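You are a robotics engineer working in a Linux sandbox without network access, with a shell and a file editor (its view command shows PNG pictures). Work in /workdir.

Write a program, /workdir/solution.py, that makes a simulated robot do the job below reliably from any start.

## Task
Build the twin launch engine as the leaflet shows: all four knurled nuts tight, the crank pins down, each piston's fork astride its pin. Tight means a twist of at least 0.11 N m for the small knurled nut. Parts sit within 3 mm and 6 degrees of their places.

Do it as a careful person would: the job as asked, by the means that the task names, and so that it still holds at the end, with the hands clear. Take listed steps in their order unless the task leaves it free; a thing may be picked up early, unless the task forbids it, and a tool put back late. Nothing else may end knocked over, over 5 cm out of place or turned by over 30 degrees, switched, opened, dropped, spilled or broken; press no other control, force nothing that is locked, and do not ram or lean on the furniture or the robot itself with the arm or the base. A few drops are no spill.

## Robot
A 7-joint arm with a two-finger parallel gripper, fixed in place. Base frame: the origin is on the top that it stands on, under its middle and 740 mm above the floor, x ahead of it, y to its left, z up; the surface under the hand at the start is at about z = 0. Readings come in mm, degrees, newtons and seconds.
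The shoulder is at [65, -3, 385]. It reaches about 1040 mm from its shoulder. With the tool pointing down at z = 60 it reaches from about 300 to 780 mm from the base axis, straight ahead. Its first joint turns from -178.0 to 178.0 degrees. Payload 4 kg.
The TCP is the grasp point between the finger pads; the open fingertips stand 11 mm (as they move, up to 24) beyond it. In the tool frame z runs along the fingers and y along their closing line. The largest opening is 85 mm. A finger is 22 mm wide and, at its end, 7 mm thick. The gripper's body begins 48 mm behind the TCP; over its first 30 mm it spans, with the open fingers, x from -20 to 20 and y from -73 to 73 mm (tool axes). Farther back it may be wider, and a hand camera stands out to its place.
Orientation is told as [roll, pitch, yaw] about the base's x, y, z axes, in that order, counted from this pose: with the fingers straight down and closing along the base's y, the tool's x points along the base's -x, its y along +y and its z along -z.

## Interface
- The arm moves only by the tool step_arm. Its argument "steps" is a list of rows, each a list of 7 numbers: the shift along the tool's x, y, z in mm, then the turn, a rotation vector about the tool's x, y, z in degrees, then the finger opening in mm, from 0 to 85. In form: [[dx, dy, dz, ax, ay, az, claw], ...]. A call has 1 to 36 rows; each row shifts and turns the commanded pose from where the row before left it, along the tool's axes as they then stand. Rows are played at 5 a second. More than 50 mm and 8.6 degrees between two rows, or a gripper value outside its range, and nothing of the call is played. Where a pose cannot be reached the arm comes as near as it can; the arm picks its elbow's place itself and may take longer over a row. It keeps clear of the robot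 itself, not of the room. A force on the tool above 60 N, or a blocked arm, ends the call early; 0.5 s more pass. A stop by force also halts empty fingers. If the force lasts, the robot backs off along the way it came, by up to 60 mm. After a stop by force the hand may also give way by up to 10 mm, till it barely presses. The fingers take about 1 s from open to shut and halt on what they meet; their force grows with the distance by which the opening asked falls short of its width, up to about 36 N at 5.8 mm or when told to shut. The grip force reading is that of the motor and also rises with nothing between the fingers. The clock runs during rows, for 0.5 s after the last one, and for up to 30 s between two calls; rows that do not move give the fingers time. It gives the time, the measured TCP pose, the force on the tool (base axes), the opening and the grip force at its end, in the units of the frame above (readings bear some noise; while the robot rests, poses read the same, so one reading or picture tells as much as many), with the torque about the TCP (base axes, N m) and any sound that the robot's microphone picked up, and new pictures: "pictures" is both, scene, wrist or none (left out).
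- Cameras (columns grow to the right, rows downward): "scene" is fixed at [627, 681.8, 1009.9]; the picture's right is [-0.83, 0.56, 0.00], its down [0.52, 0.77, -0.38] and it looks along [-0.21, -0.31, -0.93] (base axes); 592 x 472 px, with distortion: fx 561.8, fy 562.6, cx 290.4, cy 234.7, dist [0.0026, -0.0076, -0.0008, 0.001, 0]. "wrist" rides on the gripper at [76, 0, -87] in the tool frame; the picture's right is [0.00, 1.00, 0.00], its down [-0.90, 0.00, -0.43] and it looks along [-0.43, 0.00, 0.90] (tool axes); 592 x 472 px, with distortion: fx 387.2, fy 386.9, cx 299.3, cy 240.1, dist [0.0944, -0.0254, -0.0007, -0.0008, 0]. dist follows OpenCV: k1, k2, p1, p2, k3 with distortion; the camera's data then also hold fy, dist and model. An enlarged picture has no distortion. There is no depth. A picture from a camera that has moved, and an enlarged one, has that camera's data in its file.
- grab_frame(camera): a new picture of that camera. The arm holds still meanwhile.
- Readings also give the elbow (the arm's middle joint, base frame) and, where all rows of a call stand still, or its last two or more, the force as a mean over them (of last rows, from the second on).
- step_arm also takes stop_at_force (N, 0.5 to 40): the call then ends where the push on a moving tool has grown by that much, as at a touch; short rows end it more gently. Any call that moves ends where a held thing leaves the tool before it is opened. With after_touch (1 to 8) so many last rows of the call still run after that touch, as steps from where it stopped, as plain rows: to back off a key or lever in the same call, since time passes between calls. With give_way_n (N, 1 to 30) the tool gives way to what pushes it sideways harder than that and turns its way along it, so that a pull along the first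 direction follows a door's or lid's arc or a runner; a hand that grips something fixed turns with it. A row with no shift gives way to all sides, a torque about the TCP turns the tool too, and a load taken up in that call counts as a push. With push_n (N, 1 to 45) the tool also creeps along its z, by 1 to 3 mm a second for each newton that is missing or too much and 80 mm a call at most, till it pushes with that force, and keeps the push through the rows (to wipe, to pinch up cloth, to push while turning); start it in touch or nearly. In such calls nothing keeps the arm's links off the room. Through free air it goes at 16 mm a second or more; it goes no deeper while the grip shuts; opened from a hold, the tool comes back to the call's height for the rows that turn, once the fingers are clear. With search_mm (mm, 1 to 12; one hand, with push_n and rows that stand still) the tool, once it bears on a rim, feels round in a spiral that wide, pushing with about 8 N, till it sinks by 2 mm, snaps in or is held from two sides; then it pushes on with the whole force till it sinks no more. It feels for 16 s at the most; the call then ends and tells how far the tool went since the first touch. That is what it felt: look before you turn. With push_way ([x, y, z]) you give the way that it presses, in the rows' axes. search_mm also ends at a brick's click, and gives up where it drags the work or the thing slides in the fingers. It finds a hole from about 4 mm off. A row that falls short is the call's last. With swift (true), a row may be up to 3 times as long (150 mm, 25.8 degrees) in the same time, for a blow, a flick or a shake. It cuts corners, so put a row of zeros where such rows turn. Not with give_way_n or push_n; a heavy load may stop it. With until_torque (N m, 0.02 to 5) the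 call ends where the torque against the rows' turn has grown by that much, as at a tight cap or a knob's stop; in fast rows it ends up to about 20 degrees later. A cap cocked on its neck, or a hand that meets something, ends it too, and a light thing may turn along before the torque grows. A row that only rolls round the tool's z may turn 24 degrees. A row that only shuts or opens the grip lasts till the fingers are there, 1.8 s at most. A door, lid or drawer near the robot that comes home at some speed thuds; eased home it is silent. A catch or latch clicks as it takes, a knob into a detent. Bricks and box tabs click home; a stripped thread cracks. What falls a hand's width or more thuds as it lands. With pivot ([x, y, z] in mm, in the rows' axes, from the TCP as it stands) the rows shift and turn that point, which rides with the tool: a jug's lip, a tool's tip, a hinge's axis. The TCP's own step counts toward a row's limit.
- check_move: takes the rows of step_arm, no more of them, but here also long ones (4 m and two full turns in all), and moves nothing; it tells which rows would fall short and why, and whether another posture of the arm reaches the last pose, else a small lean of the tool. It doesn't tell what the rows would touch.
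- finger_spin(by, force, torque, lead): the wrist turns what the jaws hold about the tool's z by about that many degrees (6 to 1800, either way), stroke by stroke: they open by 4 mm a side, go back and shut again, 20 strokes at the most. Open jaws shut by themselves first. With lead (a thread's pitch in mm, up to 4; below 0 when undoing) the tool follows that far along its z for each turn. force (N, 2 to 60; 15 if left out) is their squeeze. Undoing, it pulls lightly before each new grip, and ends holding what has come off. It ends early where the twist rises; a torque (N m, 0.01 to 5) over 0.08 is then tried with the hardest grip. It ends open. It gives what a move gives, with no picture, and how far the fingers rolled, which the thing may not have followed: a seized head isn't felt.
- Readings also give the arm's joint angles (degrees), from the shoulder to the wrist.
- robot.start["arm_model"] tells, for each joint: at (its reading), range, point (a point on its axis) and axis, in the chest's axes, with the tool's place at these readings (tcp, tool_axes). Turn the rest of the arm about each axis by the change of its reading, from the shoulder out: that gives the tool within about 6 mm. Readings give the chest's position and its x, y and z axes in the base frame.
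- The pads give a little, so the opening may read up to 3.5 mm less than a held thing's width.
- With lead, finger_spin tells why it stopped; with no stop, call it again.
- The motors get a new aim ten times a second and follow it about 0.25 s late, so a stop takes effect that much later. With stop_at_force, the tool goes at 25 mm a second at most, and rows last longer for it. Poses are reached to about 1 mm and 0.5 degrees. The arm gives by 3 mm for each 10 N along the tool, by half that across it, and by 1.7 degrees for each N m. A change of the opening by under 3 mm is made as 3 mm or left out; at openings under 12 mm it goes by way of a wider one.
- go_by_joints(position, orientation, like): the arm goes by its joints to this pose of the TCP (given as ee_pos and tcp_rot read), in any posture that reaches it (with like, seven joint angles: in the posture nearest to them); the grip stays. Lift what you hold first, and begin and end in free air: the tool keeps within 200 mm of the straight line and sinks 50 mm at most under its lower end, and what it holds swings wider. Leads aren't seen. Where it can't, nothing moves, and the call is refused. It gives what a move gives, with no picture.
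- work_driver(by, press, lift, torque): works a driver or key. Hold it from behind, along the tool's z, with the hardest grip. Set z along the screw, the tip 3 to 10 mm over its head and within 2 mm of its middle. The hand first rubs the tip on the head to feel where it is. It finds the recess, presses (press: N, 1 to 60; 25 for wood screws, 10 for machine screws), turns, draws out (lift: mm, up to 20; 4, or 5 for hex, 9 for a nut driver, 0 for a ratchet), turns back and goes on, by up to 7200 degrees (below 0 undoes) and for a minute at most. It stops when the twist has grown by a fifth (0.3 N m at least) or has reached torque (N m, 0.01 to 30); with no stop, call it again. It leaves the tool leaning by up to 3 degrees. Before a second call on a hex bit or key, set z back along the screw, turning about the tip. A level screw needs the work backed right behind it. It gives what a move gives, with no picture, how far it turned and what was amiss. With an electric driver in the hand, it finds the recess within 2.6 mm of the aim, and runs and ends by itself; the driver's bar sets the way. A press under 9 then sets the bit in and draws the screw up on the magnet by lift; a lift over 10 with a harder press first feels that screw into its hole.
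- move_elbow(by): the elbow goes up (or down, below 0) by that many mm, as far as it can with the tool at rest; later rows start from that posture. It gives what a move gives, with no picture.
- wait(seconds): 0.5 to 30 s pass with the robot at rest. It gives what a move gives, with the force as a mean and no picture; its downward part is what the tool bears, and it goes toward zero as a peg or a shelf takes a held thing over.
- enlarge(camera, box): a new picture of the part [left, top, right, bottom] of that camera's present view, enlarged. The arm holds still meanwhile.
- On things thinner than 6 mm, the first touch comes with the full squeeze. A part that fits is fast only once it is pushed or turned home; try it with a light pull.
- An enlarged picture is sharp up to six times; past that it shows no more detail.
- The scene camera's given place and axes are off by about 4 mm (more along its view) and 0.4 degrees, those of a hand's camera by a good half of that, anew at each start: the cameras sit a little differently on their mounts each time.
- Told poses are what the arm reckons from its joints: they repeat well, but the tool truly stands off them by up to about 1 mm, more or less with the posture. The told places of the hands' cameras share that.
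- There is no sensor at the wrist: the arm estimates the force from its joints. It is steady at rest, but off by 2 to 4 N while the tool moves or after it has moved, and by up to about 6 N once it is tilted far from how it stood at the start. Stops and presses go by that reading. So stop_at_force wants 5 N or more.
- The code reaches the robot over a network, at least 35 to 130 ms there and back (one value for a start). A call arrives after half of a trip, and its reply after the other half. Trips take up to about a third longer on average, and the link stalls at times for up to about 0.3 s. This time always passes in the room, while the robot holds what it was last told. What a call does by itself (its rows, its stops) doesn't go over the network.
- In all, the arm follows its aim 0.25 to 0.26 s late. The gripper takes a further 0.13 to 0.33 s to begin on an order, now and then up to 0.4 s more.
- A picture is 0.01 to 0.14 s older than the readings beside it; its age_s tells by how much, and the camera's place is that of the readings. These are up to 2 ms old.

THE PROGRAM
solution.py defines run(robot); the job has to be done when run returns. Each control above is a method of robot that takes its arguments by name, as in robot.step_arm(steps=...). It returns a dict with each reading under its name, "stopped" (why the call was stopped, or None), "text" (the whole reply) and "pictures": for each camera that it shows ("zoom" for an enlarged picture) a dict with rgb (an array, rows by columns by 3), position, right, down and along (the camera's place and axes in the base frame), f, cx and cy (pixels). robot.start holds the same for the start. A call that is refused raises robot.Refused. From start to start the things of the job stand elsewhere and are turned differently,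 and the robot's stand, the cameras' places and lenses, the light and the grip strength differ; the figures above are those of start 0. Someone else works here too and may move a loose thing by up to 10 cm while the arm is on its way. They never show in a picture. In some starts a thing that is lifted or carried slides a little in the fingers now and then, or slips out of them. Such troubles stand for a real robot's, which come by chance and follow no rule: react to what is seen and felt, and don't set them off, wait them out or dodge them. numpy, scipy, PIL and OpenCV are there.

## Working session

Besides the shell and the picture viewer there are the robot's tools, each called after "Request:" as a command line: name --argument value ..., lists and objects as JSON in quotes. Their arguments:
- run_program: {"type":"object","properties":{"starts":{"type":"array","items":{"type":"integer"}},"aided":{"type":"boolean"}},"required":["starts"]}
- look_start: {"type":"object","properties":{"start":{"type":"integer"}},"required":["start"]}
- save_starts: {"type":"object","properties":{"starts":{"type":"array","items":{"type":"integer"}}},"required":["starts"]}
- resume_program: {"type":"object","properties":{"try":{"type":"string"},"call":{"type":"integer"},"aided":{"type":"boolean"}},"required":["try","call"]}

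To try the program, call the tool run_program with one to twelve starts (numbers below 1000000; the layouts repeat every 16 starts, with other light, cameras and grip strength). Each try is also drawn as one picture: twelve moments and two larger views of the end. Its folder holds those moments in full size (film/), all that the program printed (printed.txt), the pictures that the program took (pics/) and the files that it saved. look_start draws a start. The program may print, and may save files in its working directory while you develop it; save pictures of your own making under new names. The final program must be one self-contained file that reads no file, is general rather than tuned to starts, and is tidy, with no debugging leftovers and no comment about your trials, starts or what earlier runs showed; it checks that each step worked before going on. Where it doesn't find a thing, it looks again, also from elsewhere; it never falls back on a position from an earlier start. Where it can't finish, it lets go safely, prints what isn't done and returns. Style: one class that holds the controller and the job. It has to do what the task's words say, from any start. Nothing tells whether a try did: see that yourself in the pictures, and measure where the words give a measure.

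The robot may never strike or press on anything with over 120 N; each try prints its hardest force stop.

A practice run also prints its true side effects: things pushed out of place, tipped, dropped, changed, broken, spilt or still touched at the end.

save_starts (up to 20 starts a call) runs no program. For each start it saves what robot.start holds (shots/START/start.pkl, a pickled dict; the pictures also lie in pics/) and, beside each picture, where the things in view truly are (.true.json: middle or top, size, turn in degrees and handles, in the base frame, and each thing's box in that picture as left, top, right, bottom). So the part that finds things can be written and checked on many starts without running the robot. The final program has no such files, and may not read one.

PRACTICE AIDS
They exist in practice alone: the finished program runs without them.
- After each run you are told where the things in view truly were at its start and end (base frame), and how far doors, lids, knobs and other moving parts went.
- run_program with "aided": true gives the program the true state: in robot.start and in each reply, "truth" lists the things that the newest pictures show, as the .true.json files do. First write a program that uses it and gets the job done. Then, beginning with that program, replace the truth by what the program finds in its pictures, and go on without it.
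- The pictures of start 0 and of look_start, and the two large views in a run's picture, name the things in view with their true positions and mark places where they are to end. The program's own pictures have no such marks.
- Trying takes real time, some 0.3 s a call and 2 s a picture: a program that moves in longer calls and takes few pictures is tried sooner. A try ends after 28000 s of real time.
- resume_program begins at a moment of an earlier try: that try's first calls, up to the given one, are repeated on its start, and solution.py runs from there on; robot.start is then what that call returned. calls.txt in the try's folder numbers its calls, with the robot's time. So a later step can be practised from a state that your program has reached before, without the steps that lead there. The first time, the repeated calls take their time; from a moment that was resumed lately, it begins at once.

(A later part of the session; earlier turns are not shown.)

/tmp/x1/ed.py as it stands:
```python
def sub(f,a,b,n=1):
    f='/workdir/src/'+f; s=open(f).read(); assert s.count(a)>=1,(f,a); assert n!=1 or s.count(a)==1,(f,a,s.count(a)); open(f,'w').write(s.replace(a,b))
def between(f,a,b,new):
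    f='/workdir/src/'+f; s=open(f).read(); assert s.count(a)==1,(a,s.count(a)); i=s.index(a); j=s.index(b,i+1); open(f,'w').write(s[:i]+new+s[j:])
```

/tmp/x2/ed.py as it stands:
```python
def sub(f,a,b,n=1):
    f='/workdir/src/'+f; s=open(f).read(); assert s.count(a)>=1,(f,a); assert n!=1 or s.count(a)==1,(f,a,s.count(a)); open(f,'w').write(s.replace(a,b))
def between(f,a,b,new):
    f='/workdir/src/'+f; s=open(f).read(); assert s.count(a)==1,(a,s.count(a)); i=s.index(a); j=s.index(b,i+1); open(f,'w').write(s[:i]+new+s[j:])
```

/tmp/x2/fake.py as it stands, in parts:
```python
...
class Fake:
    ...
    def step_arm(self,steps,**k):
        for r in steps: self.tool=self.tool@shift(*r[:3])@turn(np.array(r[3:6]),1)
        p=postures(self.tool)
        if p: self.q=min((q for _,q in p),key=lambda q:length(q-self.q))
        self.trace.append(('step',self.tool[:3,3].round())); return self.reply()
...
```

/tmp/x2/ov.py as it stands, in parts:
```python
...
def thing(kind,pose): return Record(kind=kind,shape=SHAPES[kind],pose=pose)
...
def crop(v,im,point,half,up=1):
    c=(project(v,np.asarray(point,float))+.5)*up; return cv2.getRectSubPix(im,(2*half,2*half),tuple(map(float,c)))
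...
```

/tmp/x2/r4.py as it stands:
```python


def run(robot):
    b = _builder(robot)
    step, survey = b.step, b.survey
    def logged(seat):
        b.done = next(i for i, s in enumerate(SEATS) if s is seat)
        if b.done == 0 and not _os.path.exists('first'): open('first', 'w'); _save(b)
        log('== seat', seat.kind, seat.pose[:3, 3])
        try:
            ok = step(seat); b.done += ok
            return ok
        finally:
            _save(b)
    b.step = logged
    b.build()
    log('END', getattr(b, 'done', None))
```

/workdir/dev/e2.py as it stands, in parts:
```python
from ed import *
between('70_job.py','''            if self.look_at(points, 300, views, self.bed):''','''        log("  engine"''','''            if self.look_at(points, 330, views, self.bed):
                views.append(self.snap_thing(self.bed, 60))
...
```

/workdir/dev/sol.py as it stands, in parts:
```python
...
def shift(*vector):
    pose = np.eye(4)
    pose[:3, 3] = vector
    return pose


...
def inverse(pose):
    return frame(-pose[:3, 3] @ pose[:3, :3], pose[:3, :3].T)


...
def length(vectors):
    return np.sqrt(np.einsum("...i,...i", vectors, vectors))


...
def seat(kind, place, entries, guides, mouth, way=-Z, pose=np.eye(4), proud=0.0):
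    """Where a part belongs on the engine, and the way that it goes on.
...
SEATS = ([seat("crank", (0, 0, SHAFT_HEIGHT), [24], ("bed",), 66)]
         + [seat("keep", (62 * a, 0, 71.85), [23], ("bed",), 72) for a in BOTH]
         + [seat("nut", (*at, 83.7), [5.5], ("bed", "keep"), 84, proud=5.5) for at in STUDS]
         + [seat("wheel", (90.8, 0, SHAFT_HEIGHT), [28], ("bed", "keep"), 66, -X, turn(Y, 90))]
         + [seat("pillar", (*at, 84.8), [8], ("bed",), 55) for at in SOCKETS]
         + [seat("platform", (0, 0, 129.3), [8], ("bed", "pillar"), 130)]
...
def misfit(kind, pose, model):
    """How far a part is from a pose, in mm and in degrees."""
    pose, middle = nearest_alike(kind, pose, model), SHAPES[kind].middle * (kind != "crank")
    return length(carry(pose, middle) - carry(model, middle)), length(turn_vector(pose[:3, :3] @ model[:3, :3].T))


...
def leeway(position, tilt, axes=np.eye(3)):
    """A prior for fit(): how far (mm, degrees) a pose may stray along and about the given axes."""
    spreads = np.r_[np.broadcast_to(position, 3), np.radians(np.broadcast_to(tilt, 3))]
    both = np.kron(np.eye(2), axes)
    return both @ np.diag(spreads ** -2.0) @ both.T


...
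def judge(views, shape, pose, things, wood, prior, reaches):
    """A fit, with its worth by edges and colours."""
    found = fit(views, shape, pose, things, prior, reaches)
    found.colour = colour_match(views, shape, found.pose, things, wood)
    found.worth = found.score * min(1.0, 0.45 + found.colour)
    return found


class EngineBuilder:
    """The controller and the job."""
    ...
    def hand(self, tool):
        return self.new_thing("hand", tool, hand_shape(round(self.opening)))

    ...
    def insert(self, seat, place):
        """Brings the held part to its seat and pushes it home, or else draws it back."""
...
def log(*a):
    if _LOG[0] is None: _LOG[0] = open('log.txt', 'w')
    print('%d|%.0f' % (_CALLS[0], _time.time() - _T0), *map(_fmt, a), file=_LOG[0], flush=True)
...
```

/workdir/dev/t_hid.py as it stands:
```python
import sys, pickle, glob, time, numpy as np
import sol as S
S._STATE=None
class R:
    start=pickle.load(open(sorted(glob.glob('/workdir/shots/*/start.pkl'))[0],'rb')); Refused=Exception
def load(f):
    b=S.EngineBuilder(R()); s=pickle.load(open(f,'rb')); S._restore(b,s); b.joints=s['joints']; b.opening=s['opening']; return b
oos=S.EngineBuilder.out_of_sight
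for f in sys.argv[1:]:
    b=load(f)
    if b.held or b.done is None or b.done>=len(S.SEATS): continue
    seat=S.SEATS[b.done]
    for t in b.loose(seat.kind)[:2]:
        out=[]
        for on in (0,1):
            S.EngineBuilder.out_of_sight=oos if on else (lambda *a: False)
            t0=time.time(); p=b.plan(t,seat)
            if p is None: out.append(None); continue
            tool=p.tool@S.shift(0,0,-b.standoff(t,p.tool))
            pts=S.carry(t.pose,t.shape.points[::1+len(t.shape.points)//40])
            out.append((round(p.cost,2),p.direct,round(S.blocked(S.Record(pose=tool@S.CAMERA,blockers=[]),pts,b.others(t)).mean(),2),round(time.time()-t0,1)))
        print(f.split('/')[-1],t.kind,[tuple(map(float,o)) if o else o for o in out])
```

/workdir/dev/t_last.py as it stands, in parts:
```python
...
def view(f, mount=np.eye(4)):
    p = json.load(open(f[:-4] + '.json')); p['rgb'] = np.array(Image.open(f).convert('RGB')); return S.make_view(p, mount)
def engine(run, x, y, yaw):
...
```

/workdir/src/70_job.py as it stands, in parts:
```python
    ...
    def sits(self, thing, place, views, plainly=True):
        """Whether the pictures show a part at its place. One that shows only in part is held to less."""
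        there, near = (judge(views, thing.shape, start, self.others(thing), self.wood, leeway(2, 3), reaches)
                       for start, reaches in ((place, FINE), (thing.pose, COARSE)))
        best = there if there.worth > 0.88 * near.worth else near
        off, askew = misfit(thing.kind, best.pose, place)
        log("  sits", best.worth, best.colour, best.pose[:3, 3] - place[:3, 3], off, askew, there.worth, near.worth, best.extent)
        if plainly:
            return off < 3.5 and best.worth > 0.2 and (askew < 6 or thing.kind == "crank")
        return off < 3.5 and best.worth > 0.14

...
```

```bash
cd /workdir; tail -12 runs/073_start164/calls.txt; cat > solution.py <<'E'
def run(robot):
    seen = {}
    for x in range(0, 592, 148):
        for y in range(0, 472, 157):
            r = robot.enlarge(camera="wrist", box=[x, y, x + 148, min(472, y + 157)])
            t = r.get("truth")
            if not seen: print(str(t)[:600])
            items = t if isinstance(t, list) else [i for v in t.values() for i in (v if isinstance(v, list) else [v])]
            seen[0] = 0
            for i in items:
                if "nut" in str(i): seen[str({k: v for k, v in i.items() if k != "box"})[:200]] = 1
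    for k in seen: print(k)
E
```

```text
1037 2169.5 s enlarge
1038 2171.8 s step_arm
1039 2174.3 s go_by_joints
1040 2175.4 s wait
1041 2175.5 s enlarge
1042 2183.9 s go_by_joints
1043 2185.0 s wait
1044 2185.1 s enlarge
1045 2199.4 s go_by_joints
1046 2200.5 s wait
1047 2200.6 s enlarge
1048 2205.6 s step_arm
```

Request:
resume_program --try "073_start164" --call 1041 --aided true

```text
start 164: the program ran to its end; ended at 2160 s after 16 calls; force stops 0; side effects: none; picture: runs/074_start164/film.png
truly, at the start (base frame, mm): bright twin crank middle [660.0, 61.0, 30.0], turned 135.0 degrees; brass bearing keep middle [883.0, -195.0, 18.0], turned -18.0 degrees; brass bearing keep middle [832.0, -324.0, 8.0], turned -41.0 degrees; maroon disc wheel middle [466.0, 131.0, 48.0], turned 147.0 degrees; turned pillar middle [771.0, -116.0, 61.0], turned 135.0 degrees; turned pillar middle [736.0, -152.0, 61.0], turned 135.0 degrees; turned pillar middle [738.0, -83.0, 61.0], turned 135.0 degrees; turned pillar middle [703.0, -119.0, 61.0], turned 135.0 degrees; maroon cylinder platform middle [707.0, -264.0, 24.0], turned 135.0 degrees; lagged cylinder middle [565.0, 216.0, 38.0], turned -135.0 degrees; fork-ended piston middle [389.0, 64.0, 87.0], turned 135.0 degrees; brass gland head middle [449.0, -85.0, 23.0], turned -55.0 degrees; lagged cylinder middle [406.0, 288.0, 38.0], turned -91.0 degrees; fork-ended piston middle [325.0, 127.0, 87.0], turned 135.0 degrees; brass gland head middle [288.0, 181.0, 23.0], turned 46.0 degrees; small knurled nut middle [760.0, -211.0, 18.0], turned 7.0 degrees
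truly, at the end (base frame, mm): bright twin crank middle [553.0, -30.0, 62.0], turned 135.0 degrees; brass bearing keep middle [606.0, -82.0, 72.0], turned -45.0 degrees; brass bearing keep middle [518.0, 5.0, 72.0], turned 135.0 degrees; maroon disc wheel middle [498.0, 26.0, 65.0], turned 135.0 degrees; turned pillar middle [517.0, -23.0, 85.0], turned 134.0 degrees; turned pillar middle [546.0, 7.0, 85.0], turned 123.0 degrees; turned pillar middle [578.0, -84.0, 85.0], turned 17.0 degrees; turned pillar middle [607.0, -54.0, 85.0], turned -174.0 degrees; maroon cylinder platform middle [562.0, -38.0, 129.0], turned 135.0 degrees; lagged cylinder middle [579.0, -55.0, 153.0], turned -155.0 degrees; fork-ended piston middle [579.0, -55.0, 123.0], turned 135.0 degrees; brass gland head middle [579.0, -55.0, 183.0], turned 21.0 degrees; lagged cylinder middle [545.0, -21.0, 153.0], turned 95.0 degrees; fork-ended piston middle [545.0, -21.0, 123.0], turned -45.0 degrees; brass gland head middle [545.0, -21.0, 183.0], turned 105.0 degrees; small knurled nut middle [591.0, -97.0, 84.0], turned -22.0 degrees
[{'name': 'bright twin crank', 'centre': [553.0, -30.0, 62.0], 'size': [186.0, 20.0, 27.0], 'yaw': 135.0, 'tilt': 4, 'foot_top_z': [48.0, 76.0]}, {'name': 'brass bearing keep', 'centre': [606.0, -82.0, 72.0], 'size': [16.0, 58.0, 12.0], 'yaw': -45.0, 'tilt': 0, 'foot_top_z': [66.0, 78.0]}, {'name': 'brass bearing keep', 'centre': [518.0, 5.0, 72.0], 'size': [16.0, 58.0, 12.0], 'yaw': 135.0, 'tilt': 0, 'foot_top_z': [66.0, 78.0]}, {'name': 'maroon disc wheel', 'centre': [498.0, 26.0, 65.0], 'size': [22.0, 72.0, 72.0], 'yaw': 135.0, 'tilt': 15, 'foot_top_z': [21.0, 110.0]}, {'name': 'turned pill
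0
{'name': 'small knurled nut', 'centre': [591.0, -97.0, 84.0], 'size': [17.0, 17.0, 12.0], 'yaw': -22.0, 'tilt': 0, 'foot_top_z': [78.0, 90.0]}
```

```bash
cd /workdir; cp bak/final_073.py solution.py
```

```text
(no output)
```

```bash
cd /workdir; cat > solution.py <<'E'
def run(robot):
    seen = set()
    for k in range(9):
        robot.step_arm(steps=[[0, 0, -3, 0, 5, 0, 85]])
        t = robot.grab_frame(camera="wrist")["truth"]
        print(k, len(t), end="; ")
        for i in t:
            if "nut" in i["name"]: seen.add(str((i["centre"], i["tilt"], i["foot_top_z"])))
    print(*seen, sep="\n")
E
```

```text
(no output)
```

Request:
resume_program --try "073_start164" --call 1041 --aided true

```text
start 164: the program ran to its end; ended at 2167 s after 18 calls; force stops 0; side effects: none; picture: runs/075_start164/film.png
truly, at the start (base frame, mm): bright twin crank middle [660.0, 61.0, 30.0], turned 135.0 degrees; brass bearing keep middle [883.0, -195.0, 18.0], turned -18.0 degrees; brass bearing keep middle [832.0, -324.0, 8.0], turned -41.0 degrees; maroon disc wheel middle [466.0, 131.0, 48.0], turned 147.0 degrees; turned pillar middle [771.0, -116.0, 61.0], turned 135.0 degrees; turned pillar middle [736.0, -152.0, 61.0], turned 135.0 degrees; turned pillar middle [738.0, -83.0, 61.0], turned 135.0 degrees; turned pillar middle [703.0, -119.0, 61.0], turned 135.0 degrees; maroon cylinder platform middle [707.0, -264.0, 24.0], turned 135.0 degrees; lagged cylinder middle [565.0, 216.0, 38.0], turned -135.0 degrees; fork-ended piston middle [389.0, 64.0, 87.0], turned 135.0 degrees; brass gland head middle [449.0, -85.0, 23.0], turned -55.0 degrees; lagged cylinder middle [406.0, 288.0, 38.0], turned -91.0 degrees; fork-ended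 piston middle [325.0, 127.0, 87.0], turned 135.0 degrees; brass gland head middle [288.0, 181.0, 23.0], turned 46.0 degrees; small knurled nut middle [760.0, -211.0, 18.0], turned 7.0 degrees
truly, at the end (base frame, mm): bright twin crank middle [553.0, -30.0, 62.0], turned 135.0 degrees; brass bearing keep middle [606.0, -82.0, 72.0], turned -45.0 degrees; brass bearing keep middle [518.0, 5.0, 72.0], turned 135.0 degrees; maroon disc wheel middle [498.0, 26.0, 65.0], turned 135.0 degrees; turned pillar middle [517.0, -23.0, 85.0], turned 134.0 degrees; turned pillar middle [546.0, 7.0, 85.0], turned 123.0 degrees; turned pillar middle [578.0, -84.0, 85.0], turned 17.0 degrees; turned pillar middle [607.0, -54.0, 85.0], turned -174.0 degrees; maroon cylinder platform middle [562.0, -38.0, 129.0], turned 135.0 degrees; lagged cylinder middle [579.0, -55.0, 153.0], turned -155.0 degrees; fork-ended piston middle [579.0, -55.0, 123.0], turned 135.0 degrees; brass gland head middle [579.0, -55.0, 183.0], turned 21.0 degrees; lagged cylinder middle [545.0, -21.0, 153.0], turned 95.0 degrees; fork-ended piston middle [545.0, -21.0, 123.0], turned -45.0 degrees; brass gland head middle [545.0, -21.0, 183.0], turned 105.0 degrees; small knurled nut middle [591.0, -97.0, 84.0], turned -22.0 degrees
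0 16; 1 16; 2 16; 3 16; 4 16; 5 16; 6 16; 7 16; 8 16; ([591.0, -97.0, 84.0], 0, [78.0, 90.0])
```

```bash
cd /workdir; cp bak/final_073.py solution.py
```

```text
(no output)
```

```bash
cd /workdir/dev; export OMP_NUM_THREADS=1 OPENBLAS_NUM_THREADS=1; cat > /tmp/t.py <<'E'
import sys
sys.argv=['x']; sys.path.insert(0,'/workdir/dev')
exec(open('t_last.py').read())
b, views, found, fs = engine('073_start164', 562, -38, 135)
calls=[l.split() for l in open('/workdir/runs/073_start164/calls.txt') if l[0].isdigit()]
enl=[int(c[0]) for c in calls if c[3]=='enlarge']; spins=[int(c[0]) for c in calls if c[3]=='finger_spin']
print(len(enl),len(fs),spins)
nuts=[t for t in b.things if t.kind=='nut']; out=[]
for s in spins:
    f=fs[next(i for i,e in enumerate(enl) if e>s)]; v=view(f,found.mount); v.tool=v.told@S.inverse(S.CAMERA); b.opening=26; v.blockers=[b.hand(v.tool)]
    t=min(nuts,key=lambda t:S.length(t.pose[:3,3]-v.tool[:3,3]))
    r=S.judge([v],t.shape,t.pose,[b.bed],b.wood,S.leeway(2,3),S.COARSE)
    print(s,os.path.basename(f),t.seat.pose[:3,3],round(r.score,2),(r.pose[:3,3]-t.pose[:3,3]).round(1)); out.append(f)
W=Image.new('RGB',(4*400,2*320))
for i,f in enumerate(out[-4:]): W.paste(Image.open(f).resize((400,320)),(i*400,0))
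W.paste(Image.open(fs[-3]).crop((230,10,450,130)).resize((587,320),Image.LANCZOS),(0,320))
W.save('/tmp/m.png')
E
python /tmp/t.py
```

```text
273 273 [311, 382, 483, 560]
311 357_zoom.png [-62.  -21.   83.7] 0.52 [ 0.7 -0.3  1.5]
382 432_zoom.png [-62.   21.   83.7] 0.55 [ 0.  -0.1  1.3]
483 538_zoom.png [ 62.  -21.   83.7] 0.62 [ 0.2 -0.2  1.1]
560 619_zoom.png [62.  21.  83.7] 0.66 [ 0.4 -0.6  1.5]
```

View /tmp/m.png

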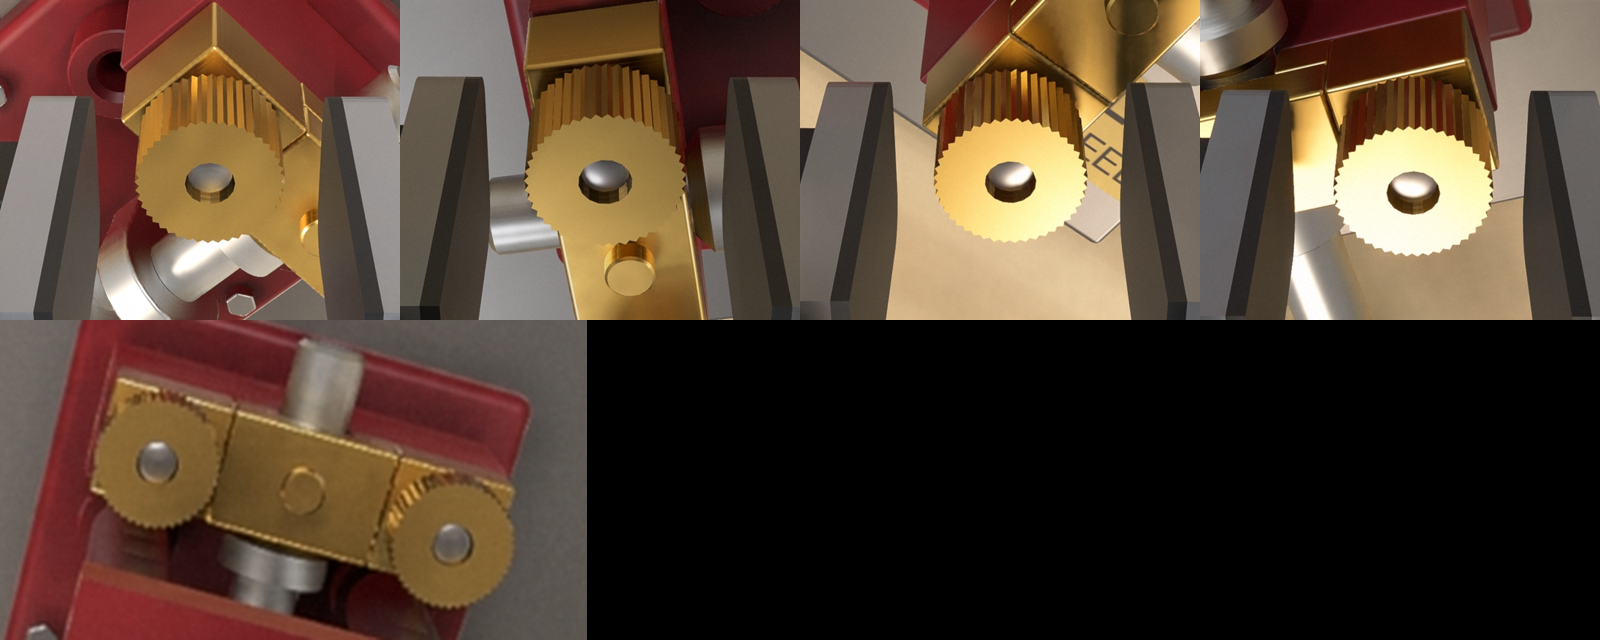

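```bash
cd /workdir; grep -h "  crank " runs/070*/log.txt runs/05[0-7]*/log.txt 2>/dev/null | awk '{print $1,$3,$4,$5}' | tail -60 | tr '\n' ';'; grep -l "twin crank" runs/*/printed.txt runs/*/log.txt 2>/dev/null | head; grep -n "crank" src/25_parts.py src/20_models.py src/10_head.py
```

```text
94|248 0.46 -0.29 -0.45;504|928 0.49 -0.41 -2.95;95|223 0.54 0.33 -2.62;496|960 0.53 -0.13 -10.79;514|982 0.57 0.35 -1.07;94|254 0.51 -0.31 0.14;577|1205 0.55 -0.41 -3.72;594|1223 0.55 -0.31 -0.17;94|243 0.59 0.36 91.52;122|274 0.54 0.11 30.44;145|302 0.53 -0.06 0.33;579|1061 0.55 -0.25 2.72;95|249 0.54 -0.38 78.14;123|282 0.52 0.40 18.51;144|306 0.51 0.32 3.05;161|327 0.51 0.31 -3.69;178|344 0.51 -0.05 0.43;724|1262 0.51 -0.44 7.64;742|1283 0.51 -0.21 -0.21;95|216 0.51 -0.39 0.13;503|889 0.50 -0.50 -1.59;597|874 0.51 -0.42 -2.12;94|264 0.53 -0.01 0.06;642|1290 0.54 -0.47 2.11;94|273 0.53 0.34 0.44;510|1000 0.55 -0.38 0.66;94|296 0.51 -0.35 -0.53;483|1069 0.53 -0.43 1.18;95|296 0.46 0.03 -0.89;577|1079 0.46 -0.44 -10.94;595|1099 0.46 -0.34 0.11;95|279 0.63 -0.01 -74.98;123|315 0.54 -0.29 -7.78;141|343 0.55 0.29 -0.11;645|1282 0.54 -0.14 -6.58;663|1300 0.54 0.21 0.06;94|282 0.57 -0.13 -33.55;117|315 0.57 0.22 2.50;673|1303 0.58 -0.32 11.01;691|1324 0.58 -0.23 0.28;94|274 0.54 0.01 -0.53;512|1073 0.59 -0.37 -5.17;529|1093 0.57 0.15 0.36;94|278 0.54 0.03 78.95;122|315 0.52 0.27 18.70;143|347 0.51 -0.35 0.31;545|1046 0.54 -0.35 -0.75;94|260 0.60 0.43 77.96;122|290 0.52 -0.10 10.19;140|318 0.53 -0.08 -1.27;594|1055 0.55 -0.12 -10.83;612|1079 0.52 0.15 -0.09;94|241 0.52 0.24 -1.57;590|1249 0.56 -0.28 -11.05;608|1273 0.53 -0.33 -0.39;94|281 0.54 -0.12 -5.13;111|299 0.53 -0.41 0.44;511|1079 0.53 -0.37 2.77;95|275 0.46 -0.35 -0.26;518|949 0.49 -0.21 1.53;runs/074_start164/printed.txt
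src/25_parts.py:17:def crank_grips():
src/25_parts.py:55:    "crank": Record(
src/25_parts.py:58:        grips=crank_grips()),
src/25_parts.py:109:SEATS = ([seat("crank", (0, 0, SHAFT_HEIGHT), [24], ("bed",), 66)]
src/25_parts.py:128:    if kind != "crank":
src/25_parts.py:138:    pose, middle = nearest_alike(kind, pose, model), SHAPES[kind].middle * (kind != "crank")
src/25_parts.py:149:    if angle > 7 or kind == "crank":
src/20_models.py:42:    "crank": make_shape(
```

```bash
cd /workdir/dev; python - <<'E'
from ed import sub
sub('70_job.py', '''        """Whether the pictures show a part at its place. One that shows only in part is held to less."""''',
 '''        """Whether the pictures show a part at its place.

        One that shows only in part is held to less: its depth is then uncertain, and it cannot lie under its seat.
        """''')
sub('70_job.py', '''        off, askew = misfit(thing.kind, best.pose, place)
        log("  sits"''', '''        sunk = 0 if plainly else max(0, place[2, 3] - best.pose[2, 3])
        off, askew = misfit(thing.kind, shift(0, 0, sunk) @ best.pose, place)
        log("  sits"''')
E
cat r4.py > r_tilt.py; cat >> r_tilt.py <<'E'
_step = EngineBuilder.step
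def _tilts(self, seat):
    ok = _step(self, seat)
    if ok:
        t = self.robot.grab_frame(camera="scene")["truth"]
        log("TILT", seat.kind, [i["tilt"] for i in t if "crank" in i["name"]])
        if seat is SEATS[-1]: log("ALLT", " ".join("%s:%s" % (i["name"].split()[-1], i.get("tilt")) for i in t))
    return ok
EngineBuilder.step = _tilts
E
cd ..; dev/build.sh dev/r_tilt.py; cd dev; export OMP_NUM_THREADS=1; python t_last.py 073_start164 562 -38 135 | grep -c True; sed -n 36,52p ../src/20_models.py; grep -n '"piston": make_shape' -A8 ../src/20_models.py
```

```text
19
        + [box("block", 13.2, (22.5 * a, 30.2 * a), (12, 18), shift(*WHEEL_REST, 0)) for a in BOTH]
        + [box("block", (11.7 * a, 15.7 * a), 14, (12, 23), shift(*WHEEL_REST, 0)) for a in BOTH], 2.0),
    "leaflet": make_shape([box("paper", 213, (0, 300), (-5, 0), LEAFLET_SLOPE)], 6.0),
    "sill": make_shape([box("paper", (615, WALLS[0]), (-800, 90), (405, 455))], 20.0),
    "stand": make_shape([box("dark", (-90, 122), (-130, 215), (65, 102)), rod("grey", 110, 0, 65),
                         rod("dark", 33, 100, 1000, (-45, 165)), rod("paper", 55, 100, 440, (60, 0))], 20.0),
    "crank": make_shape(
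        [rod("brass", 9.9, -8, 8, axis=0), rod("steel", 5, -14, 14, axis=0),
         rod("steel", 5, -80.3, -34, axis=0, bevel=1), rod("steel", 5, 34, 105.5, axis=0, bevel=1),
         rod("steel", 8, 72.2, 79.8, axis=0)]
        + [rod("steel", 8, 47 * a, 51.5 * a, axis=0) for a in BOTH]
        + [rod("steel", 4, 18 * a, 30 * a, (0, -9), axis=0) for a in BOTH]
        + [rod("steel", radius, low * a, (low + 5.8) * a, (0, drop), axis=0) for a in BOTH
           for low in (13.1, 29.1) for radius, drop in ((9.8, 0), (8, -9))]),
    "keep": make_shape(
        [box("brass", 7.85, (12 * a, 28.85 * a), 5.85) for a in BOTH]
        + [box("brass", 7.85, 12, 5.85), box("hole", 7.85, 5.35, (-5.85, -0.7)), rod("brass", 2.9, 5.85, 9)]
66:    "piston": make_shape(
67-        [box("brass", 3.25, 8.6, (0, 19)), box("hole", 3.25, 4.3, (0, 13)), rod("steel", 3.5, 19, 88),
68-         rod("steel", 9.95, 88, 103.5, bevel=0.6), rod("steel", 4, 100, 149, bevel=1.1)]
69-        + [rod("dark", 10, low, low + 1.2) for low in (93.5, 98.5)]),
70-    "head": make_shape(
71-        [rod("brass", 10, 0, 8, bevel=1.2), rod("brass", 19, 6, 11, bevel=0.6),
72-         rod("brass", 9, 9, 21, bevel=0.6), rod("hole", 4.5, 0, 21)]),
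73-}
74-
```

Request:
run_program --starts '[172,173,174,175,180,179,182,184]' --aided true

```text
start 172: the program ran to its end; ended at 2091 s after 1047 calls; force stops 0; side effects: none; picture: runs/076_start172/film.png
truly, at the start (base frame, mm): bright twin crank middle [489.0, 177.0, 25.0], turned 153.0 degrees; brass bearing keep middle [767.0, -165.0, 18.0], turned 43.0 degrees; brass bearing keep middle [686.0, 3.0, 18.0], turned 71.0 degrees; maroon disc wheel middle [222.0, -15.0, 11.0], turned -110.0 degrees; turned pillar middle [665.0, -81.0, 61.0], turned 135.0 degrees; turned pillar middle [630.0, -117.0, 61.0], turned 135.0 degrees; turned pillar middle [632.0, -48.0, 61.0], turned 135.0 degrees; turned pillar middle [597.0, -83.0, 61.0], turned 135.0 degrees; maroon cylinder platform middle [601.0, -229.0, 24.0], turned 135.0 degrees; lagged cylinder middle [588.0, 86.0, 38.0], turned 63.0 degrees; fork-ended piston middle [283.0, 99.0, 87.0], turned 135.0 degrees; brass gland head middle [396.0, 144.0, 23.0], turned -44.0 degrees; lagged cylinder middle [347.0, 327.0, 38.0], turned 70.0 degrees; fork-ended piston middle [219.0, 163.0, 87.0], turned 135.0 degrees; brass gland head middle [294.0, 293.0, 23.0], turned -148.0 degrees; small knurled nut middle [745.0, -258.0, 6.0], turned 169.0 degrees
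truly, at the end (base frame, mm): bright twin crank middle [447.0, 6.0, 62.0], turned 135.0 degrees; brass bearing keep middle [413.0, 41.0, 72.0], turned 135.0 degrees; brass bearing keep middle [500.0, -47.0, 72.0], turned -46.0 degrees; maroon disc wheel middle [392.0, 61.0, 65.0], turned -45.0 degrees; turned pillar middle [440.0, 42.0, 85.0], turned 145.0 degrees; turned pillar middle [472.0, -48.0, 85.0], turned -96.0 degrees; turned pillar middle [501.0, -18.0, 85.0], turned 143.0 degrees; maroon cylinder platform middle [456.0, -3.0, 129.0], turned 135.0 degrees; lagged cylinder middle [473.0, -19.0, 153.0], turned 121.0 degrees; fork-ended piston middle [473.0, -19.0, 123.0], turned 135.0 degrees; brass gland head middle [473.0, -19.0, 183.0], turned -58.0 degrees; lagged cylinder middle [439.0, 15.0, 153.0], turned -38.0 degrees; fork-ended piston middle [439.0, 15.0, 123.0], turned 135.0 degrees; brass gland head middle [439.0, 15.0, 183.0], turned 10.0 degrees; small knurled nut middle [427.0, 56.0, 84.0], turned 21.0 degrees; small knurled nut middle [485.0, -62.0, 84.0], turned 91.0 degrees
Out of place at the last look: nothing

start 173: the simulator could not run this start; take another

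start 174: the program ran to its end; ended at 1986 s after 1004 calls; force stops 0; side effects: none; picture: runs/076_start174/film.png
truly, at the start (base frame, mm): bright twin crank middle [578.0, 112.0, 21.0], turned -47.0 degrees; brass bearing keep middle [774.0, -215.0, 18.0], turned 135.0 degrees; brass bearing keep middle [676.0, -203.0, 18.0], turned -49.0 degrees; maroon disc wheel middle [350.0, 40.0, 48.0], turned -33.0 degrees; turned pillar middle [701.0, -116.0, 61.0], turned 135.0 degrees; turned pillar middle [665.0, -152.0, 61.0], turned 135.0 degrees; turned pillar middle [668.0, -83.0, 61.0], turned 135.0 degrees; turned pillar middle [632.0, -119.0, 61.0], turned 135.0 degrees; maroon cylinder platform middle [637.0, -264.0, 24.0], turned 135.0 degrees; lagged cylinder middle [340.0, 178.0, 38.0], turned -146.0 degrees; fork-ended piston middle [318.0, 64.0, 87.0], turned 135.0 degrees; brass gland head middle [395.0, 121.0, 23.0], turned 71.0 degrees; lagged cylinder middle [365.0, 265.0, 38.0], turned 120.0 degrees; fork-ended piston middle [255.0, 127.0, 87.0], turned 135.0 degrees; brass gland head middle [392.0, 348.0, 13.0], turned -62.0 degrees; small knurled nut middle [669.0, -39.0, 18.0], turned 112.0 degrees
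truly, at the end (base frame, mm): bright twin crank middle [483.0, -30.0, 62.0], turned 135.0 degrees; brass bearing keep middle [448.0, 5.0, 72.0], turned -45.0 degrees; brass bearing keep middle [536.0, -82.0, 72.0], turned 135.0 degrees; maroon disc wheel middle [428.0, 26.0, 65.0], turned -45.0 degrees; turned pillar middle [446.0, -23.0, 85.0], turned -90.0 degrees; turned pillar middle [476.0, 7.0, 85.0], turned -131.0 degrees; turned pillar middle [507.0, -84.0, 85.0], turned 49.0 degrees; turned pillar middle [537.0, -54.0, 85.0], turned 151.0 degrees; maroon cylinder platform middle [492.0, -38.0, 129.0], turned 135.0 degrees; lagged cylinder middle [508.0, -55.0, 153.0], turned -144.0 degrees; fork-ended piston middle [508.0, -55.0, 123.0], turned 135.0 degrees; brass gland head middle [509.0, -55.0, 183.0], turned -31.0 degrees; lagged cylinder middle [474.0, -21.0, 153.0], turned 62.0 degrees; fork-ended piston middle [474.0, -21.0, 123.0], turned 136.0 degrees; brass gland head middle [475.0, -21.0, 183.0], turned -101.0 degrees; small knurled nut middle [550.0, -68.0, 84.0], turned -60.0 degrees
Out of place at the last look: nothing

start 175: the program ran to its end; ended at 2286 s after 1149 calls; force stops 0; side effects: none; picture: runs/076_start175/film.png
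truly, at the start (base frame, mm): bright twin crank middle [504.0, 68.0, 21.0], turned -38.0 degrees; brass bearing keep middle [653.0, -182.0, 18.0], turned -107.0 degrees; brass bearing keep middle [842.0, -147.0, 16.0], turned -127.0 degrees; maroon disc wheel middle [288.0, 45.0, 48.0], turned 125.0 degrees; turned pillar middle [665.0, -81.0, 61.0], turned 135.0 degrees; turned pillar middle [630.0, -117.0, 61.0], turned 135.0 degrees; turned pillar middle [632.0, -48.0, 61.0], turned 135.0 degrees; turned pillar middle [597.0, -83.0, 61.0], turned 135.0 degrees; maroon cylinder platform middle [601.0, -229.0, 24.0], turned 135.0 degrees; lagged cylinder middle [399.0, 286.0, 38.0], turned -109.0 degrees; fork-ended piston middle [283.0, 99.0, 87.0], turned 135.0 degrees; brass gland head middle [309.0, 139.0, 23.0], turned -43.0 degrees; lagged cylinder middle [229.0, 284.0, 38.0], turned 163.0 degrees; fork-ended piston middle [219.0, 163.0, 87.0], turned 135.0 degrees; brass gland head middle [268.0, 214.0, 23.0], turned -140.0 degrees; small knurled nut middle [692.0, -235.0, 18.0], turned -2.0 degrees
truly, at the end (base frame, mm): bright twin crank middle [447.0, 6.0, 62.0], turned 135.0 degrees; brass bearing keep middle [500.0, -47.0, 72.0], turned 135.0 degrees; brass bearing keep middle [412.0, 40.0, 72.0], turned 135.0 degrees; maroon disc wheel middle [392.0, 61.0, 65.0], turned 135.0 degrees; turned pillar middle [411.0, 12.0, 85.0], turned 124.0 degrees; turned pillar middle [440.0, 42.0, 85.0], turned -176.0 degrees; turned pillar middle [471.0, -48.0, 85.0], turned 131.0 degrees; turned pillar middle [501.0, -19.0, 85.0], turned 146.0 degrees; maroon cylinder platform middle [456.0, -3.0, 129.0], turned 135.0 degrees; lagged cylinder middle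 [473.0, -20.0, 153.0], turned 178.0 degrees; fork-ended piston middle [473.0, -20.0, 123.0], turned 135.0 degrees; brass gland head middle [473.0, -20.0, 183.0], turned -75.0 degrees; lagged cylinder middle [439.0, 14.0, 153.0], turned 83.0 degrees; fork-ended piston middle [439.0, 14.0, 123.0], turned 136.0 degrees; brass gland head middle [439.0, 14.0, 183.0], turned -103.0 degrees; small knurled nut middle [427.0, 55.0, 84.0], turned 19.0 degrees
Setback: the crank slipped out of the fingers.
Setback: the nut slipped out of the fingers.
Out of place at the last look: nothing

start 180: the program ran to its end; ended at 2178 s after 1074 calls; force stops 0; side effects: none; picture: runs/076_start180/film.png
truly, at the start (base frame, mm): bright twin crank middle [660.0, 61.0, 30.0], turned 135.0 degrees; brass bearing keep middle [883.0, -195.0, 18.0], turned -18.0 degrees; brass bearing keep middle [832.0, -324.0, 8.0], turned -41.0 degrees; maroon disc wheel middle [466.0, 131.0, 48.0], turned 147.0 degrees; turned pillar middle [771.0, -116.0, 61.0], turned 135.0 degrees; turned pillar middle [736.0, -152.0, 61.0], turned 135.0 degrees; turned pillar middle [738.0, -83.0, 61.0], turned 135.0 degrees; turned pillar middle [703.0, -119.0, 61.0], turned 135.0 degrees; maroon cylinder platform middle [707.0, -264.0, 24.0], turned 135.0 degrees; lagged cylinder middle [565.0, 216.0, 38.0], turned -135.0 degrees; fork-ended piston middle [389.0, 64.0, 87.0], turned 135.0 degrees; brass gland head middle [449.0, -85.0, 23.0], turned -55.0 degrees; lagged cylinder middle [406.0, 288.0, 38.0], turned -91.0 degrees; fork-ended piston middle [325.0, 127.0, 87.0], turned 135.0 degrees; brass gland head middle [288.0, 181.0, 23.0], turned 46.0 degrees; small knurled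 nut middle [760.0, -211.0, 18.0], turned 7.0 degrees
truly, at the end (base frame, mm): bright twin crank middle [553.0, -29.0, 62.0], turned 135.0 degrees; brass bearing keep middle [606.0, -82.0, 72.0], turned -45.0 degrees; brass bearing keep middle [518.0, 5.0, 72.0], turned 135.0 degrees; maroon disc wheel middle [498.0, 26.0, 65.0], turned 135.0 degrees; turned pillar middle [517.0, -23.0, 85.0], turned 111.0 degrees; turned pillar middle [546.0, 7.0, 85.0], turned 101.0 degrees; turned pillar middle [577.0, -83.0, 85.0], turned 163.0 degrees; turned pillar middle [607.0, -54.0, 85.0], turned 31.0 degrees; maroon cylinder platform middle [562.0, -38.0, 129.0], turned 135.0 degrees; lagged cylinder middle [579.0, -55.0, 153.0], turned 135.0 degrees; fork-ended piston middle [579.0, -55.0, 123.0], turned 135.0 degrees; brass gland head middle [579.0, -55.0, 183.0], turned -129.0 degrees; lagged cylinder middle [545.0, -21.0, 153.0], turned -174.0 degrees; fork-ended piston middle [545.0, -21.0, 123.0], turned 134.0 degrees; brass gland head middle [545.0, -21.0, 183.0], turned -4.0 degrees; small knurled nut middle [591.0, -97.0, 84.0], turned -19.0 degrees
Out of place at the last look: nothing

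start 179: the program ran to its end; ended at 1901 s after 992 calls; force stops 0; side effects: none; picture: runs/076_start179/film.png
truly, at the start (base frame, mm): bright twin crank middle [590.0, 132.0, 30.0], turned 135.0 degrees; brass bearing keep middle [804.0, -145.0, 18.0], turned 113.0 degrees; brass bearing keep middle [745.0, -244.0, 16.0], turned -126.0 degrees; maroon disc wheel middle [456.0, 205.0, 48.0], turned -134.0 degrees; turned pillar middle [701.0, -46.0, 61.0], turned 135.0 degrees; turned pillar middle [665.0, -81.0, 61.0], turned 135.0 degrees; turned pillar middle [668.0, -12.0, 61.0], turned 135.0 degrees; turned pillar middle [632.0, -48.0, 61.0], turned 135.0 degrees; maroon cylinder platform middle [636.0, -193.0, 24.0], turned 135.0 degrees; lagged cylinder middle [359.0, -4.0, 38.0], turned -59.0 degrees; fork-ended piston middle [318.0, 134.0, 87.0], turned 135.0 degrees; brass gland head middle [495.0, 275.0, 23.0], turned 147.0 degrees; lagged cylinder middle [375.0, 342.0, 38.0], turned -83.0 degrees; fork-ended piston middle [254.0, 198.0, 87.0], turned 135.0 degrees; brass gland head middle [234.0, 289.0, 23.0], turned 112.0 degrees; small knurled nut middle [695.0, -269.0, 18.0], turned -179.0 degrees
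truly, at the end (base frame, mm): bright twin crank middle [482.0, 42.0, 62.0], turned 135.0 degrees; brass bearing keep middle [536.0, -11.0, 72.0], turned -44.0 degrees; brass bearing keep middle [448.0, 77.0, 72.0], turned -45.0 degrees; maroon disc wheel middle [427.0, 97.0, 65.0], turned 135.0 degrees; turned pillar middle [446.0, 48.0, 85.0], turned 53.0 degrees; turned pillar middle [476.0, 77.0, 85.0], turned 56.0 degrees; turned pillar middle [507.0, -13.0, 85.0], turned 44.0 degrees; turned pillar middle [537.0, 17.0, 85.0], turned 168.0 degrees; maroon cylinder platform middle [492.0, 33.0, 129.0], turned 135.0 degrees; lagged cylinder middle [509.0, 16.0, 153.0], turned -113.0 degrees; fork-ended piston middle [508.0, 16.0, 123.0], turned 134.0 degrees; brass gland head middle [509.0, 16.0, 183.0], turned 124.0 degrees; lagged cylinder middle [475.0, 50.0, 153.0], turned 150.0 degrees; fork-ended piston middle [475.0, 49.0, 123.0], turned 135.0 degrees; brass gland head middle [475.0, 50.0, 183.0], turned 63.0 degrees; small knurled nut middle [433.0, 61.0, 84.0], turned -148.0 degrees
Setback: the nut did not go home.
Out of place at the last look: nothing

start 182: the program ran to its end; ended at 1881 s after 998 calls; force stops 0; side effects: none; picture: runs/076_start182/film.png
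truly, at the start (base frame, mm): bright twin crank middle [590.0, 61.0, 30.0], turned 135.0 degrees; brass bearing keep middle [782.0, -236.0, 18.0], turned -68.0 degrees; brass bearing keep middle [715.0, -329.0, 18.0], turned 96.0 degrees; maroon disc wheel middle [372.0, -70.0, 48.0], turned 171.0 degrees; turned pillar middle [701.0, -117.0, 61.0], turned 135.0 degrees; turned pillar middle [665.0, -152.0, 61.0], turned 135.0 degrees; turned pillar middle [668.0, -83.0, 61.0], turned 135.0 degrees; turned pillar middle [632.0, -119.0, 61.0], turned 135.0 degrees; maroon cylinder platform middle [636.0, -264.0, 24.0], turned 135.0 degrees; lagged cylinder middle [450.0, 226.0, 38.0], turned 148.0 degrees; fork-ended piston middle [318.0, 64.0, 87.0], turned 135.0 degrees; brass gland head middle [369.0, 126.0, 23.0], turned 82.0 degrees; lagged cylinder middle [262.0, 331.0, 18.0], turned 47.0 degrees; fork-ended piston middle [255.0, 127.0, 87.0], turned 135.0 degrees; brass gland head middle [238.0, 194.0, 23.0], turned -134.0 degrees; small knurled nut middle [716.0, -247.0, 18.0], turned -64.0 degrees
truly, at the end (base frame, mm): bright twin crank middle [482.0, -29.0, 62.0], turned 135.0 degrees; brass bearing keep middle [535.0, -82.0, 72.0], turned 135.0 degrees; brass bearing keep middle [447.0, 6.0, 72.0], turned -45.0 degrees; maroon disc wheel middle [427.0, 26.0, 65.0], turned 135.0 degrees; turned pillar middle [446.0, -23.0, 85.0], turned 138.0 degrees; turned pillar middle [476.0, 7.0, 85.0], turned 115.0 degrees; turned pillar middle [507.0, -83.0, 85.0], turned -166.0 degrees; turned pillar middle [536.0, -54.0, 85.0], turned 177.0 degrees; maroon cylinder platform middle [491.0, -38.0, 129.0], turned 135.0 degrees; lagged cylinder middle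 [508.0, -55.0, 153.0], turned 134.0 degrees; fork-ended piston middle [508.0, -55.0, 123.0], turned 135.0 degrees; brass gland head middle [508.0, -55.0, 183.0], turned -66.0 degrees; lagged cylinder middle [474.0, -21.0, 153.0], turned -153.0 degrees; fork-ended piston middle [474.0, -21.0, 123.0], turned 135.0 degrees; brass gland head middle [474.0, -21.0, 183.0], turned -170.0 degrees; small knurled nut middle [462.0, 20.0, 84.0], turned -44.0 degrees
Out of place at the last look: nothing

start 184: the program ran to its end; ended at 1952 s after 1029 calls; force stops 0; side effects: none; picture: runs/076_start184/film.png
truly, at the start (base frame, mm): bright twin crank middle [559.0, -5.0, 21.0], turned 101.0 degrees; brass bearing keep middle [678.0, -281.0, 18.0], turned 18.0 degrees; brass bearing keep middle [755.0, -212.0, 18.0], turned 100.0 degrees; maroon disc wheel middle [388.0, -138.0, 48.0], turned 157.0 degrees; turned pillar middle [665.0, -152.0, 61.0], turned 135.0 degrees; turned pillar middle [630.0, -187.0, 61.0], turned 135.0 degrees; turned pillar middle [632.0, -119.0, 61.0], turned 135.0 degrees; turned pillar middle [597.0, -154.0, 61.0], turned 135.0 degrees; maroon cylinder platform middle [601.0, -300.0, 24.0], turned 135.0 degrees; lagged cylinder middle [244.0, -22.0, 38.0], turned -112.0 degrees; fork-ended piston middle [283.0, 28.0, 87.0], turned 135.0 degrees; brass gland head middle [339.0, 46.0, 23.0], turned 75.0 degrees; lagged cylinder middle [355.0, 202.0, 38.0], turned 20.0 degrees; fork-ended piston middle [219.0, 92.0, 87.0], turned 135.0 degrees; brass gland head middle [264.0, 273.0, 16.0], turned 39.0 degrees; small knurled nut middle [729.0, -87.0, 18.0], turned -28.0 degrees
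truly, at the end (base frame, mm): bright twin crank middle [447.0, -65.0, 62.0], turned 135.0 degrees; brass bearing keep middle [500.0, -118.0, 72.0], turned -45.0 degrees; brass bearing keep middle [413.0, -30.0, 72.0], turned -45.0 degrees; maroon disc wheel middle [392.0, -10.0, 65.0], turned 135.0 degrees; turned pillar middle [411.0, -58.0, 85.0], turned 130.0 degrees; turned pillar middle [441.0, -29.0, 85.0], turned -179.0 degrees; turned pillar middle [472.0, -119.0, 85.0], turned 105.0 degrees; turned pillar middle [501.0, -90.0, 85.0], turned 1.0 degrees; maroon cylinder platform middle [456.0, -74.0, 129.0], turned 135.0 degrees; lagged cylinder middle [473.0, -91.0, 153.0], turned -79.0 degrees; fork-ended piston middle [473.0, -91.0, 123.0], turned 135.0 degrees; brass gland head middle [473.0, -91.0, 183.0], turned 166.0 degrees; lagged cylinder middle [439.0, -57.0, 153.0], turned -35.0 degrees; fork-ended piston middle [439.0, -57.0, 123.0], turned 136.0 degrees; brass gland head middle [439.0, -57.0, 183.0], turned -113.0 degrees; small knurled nut middle [485.0, -133.0, 84.0], turned -81.0 degrees
Setback: the nut did not go home.
Out of place at the last look: nothing
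```

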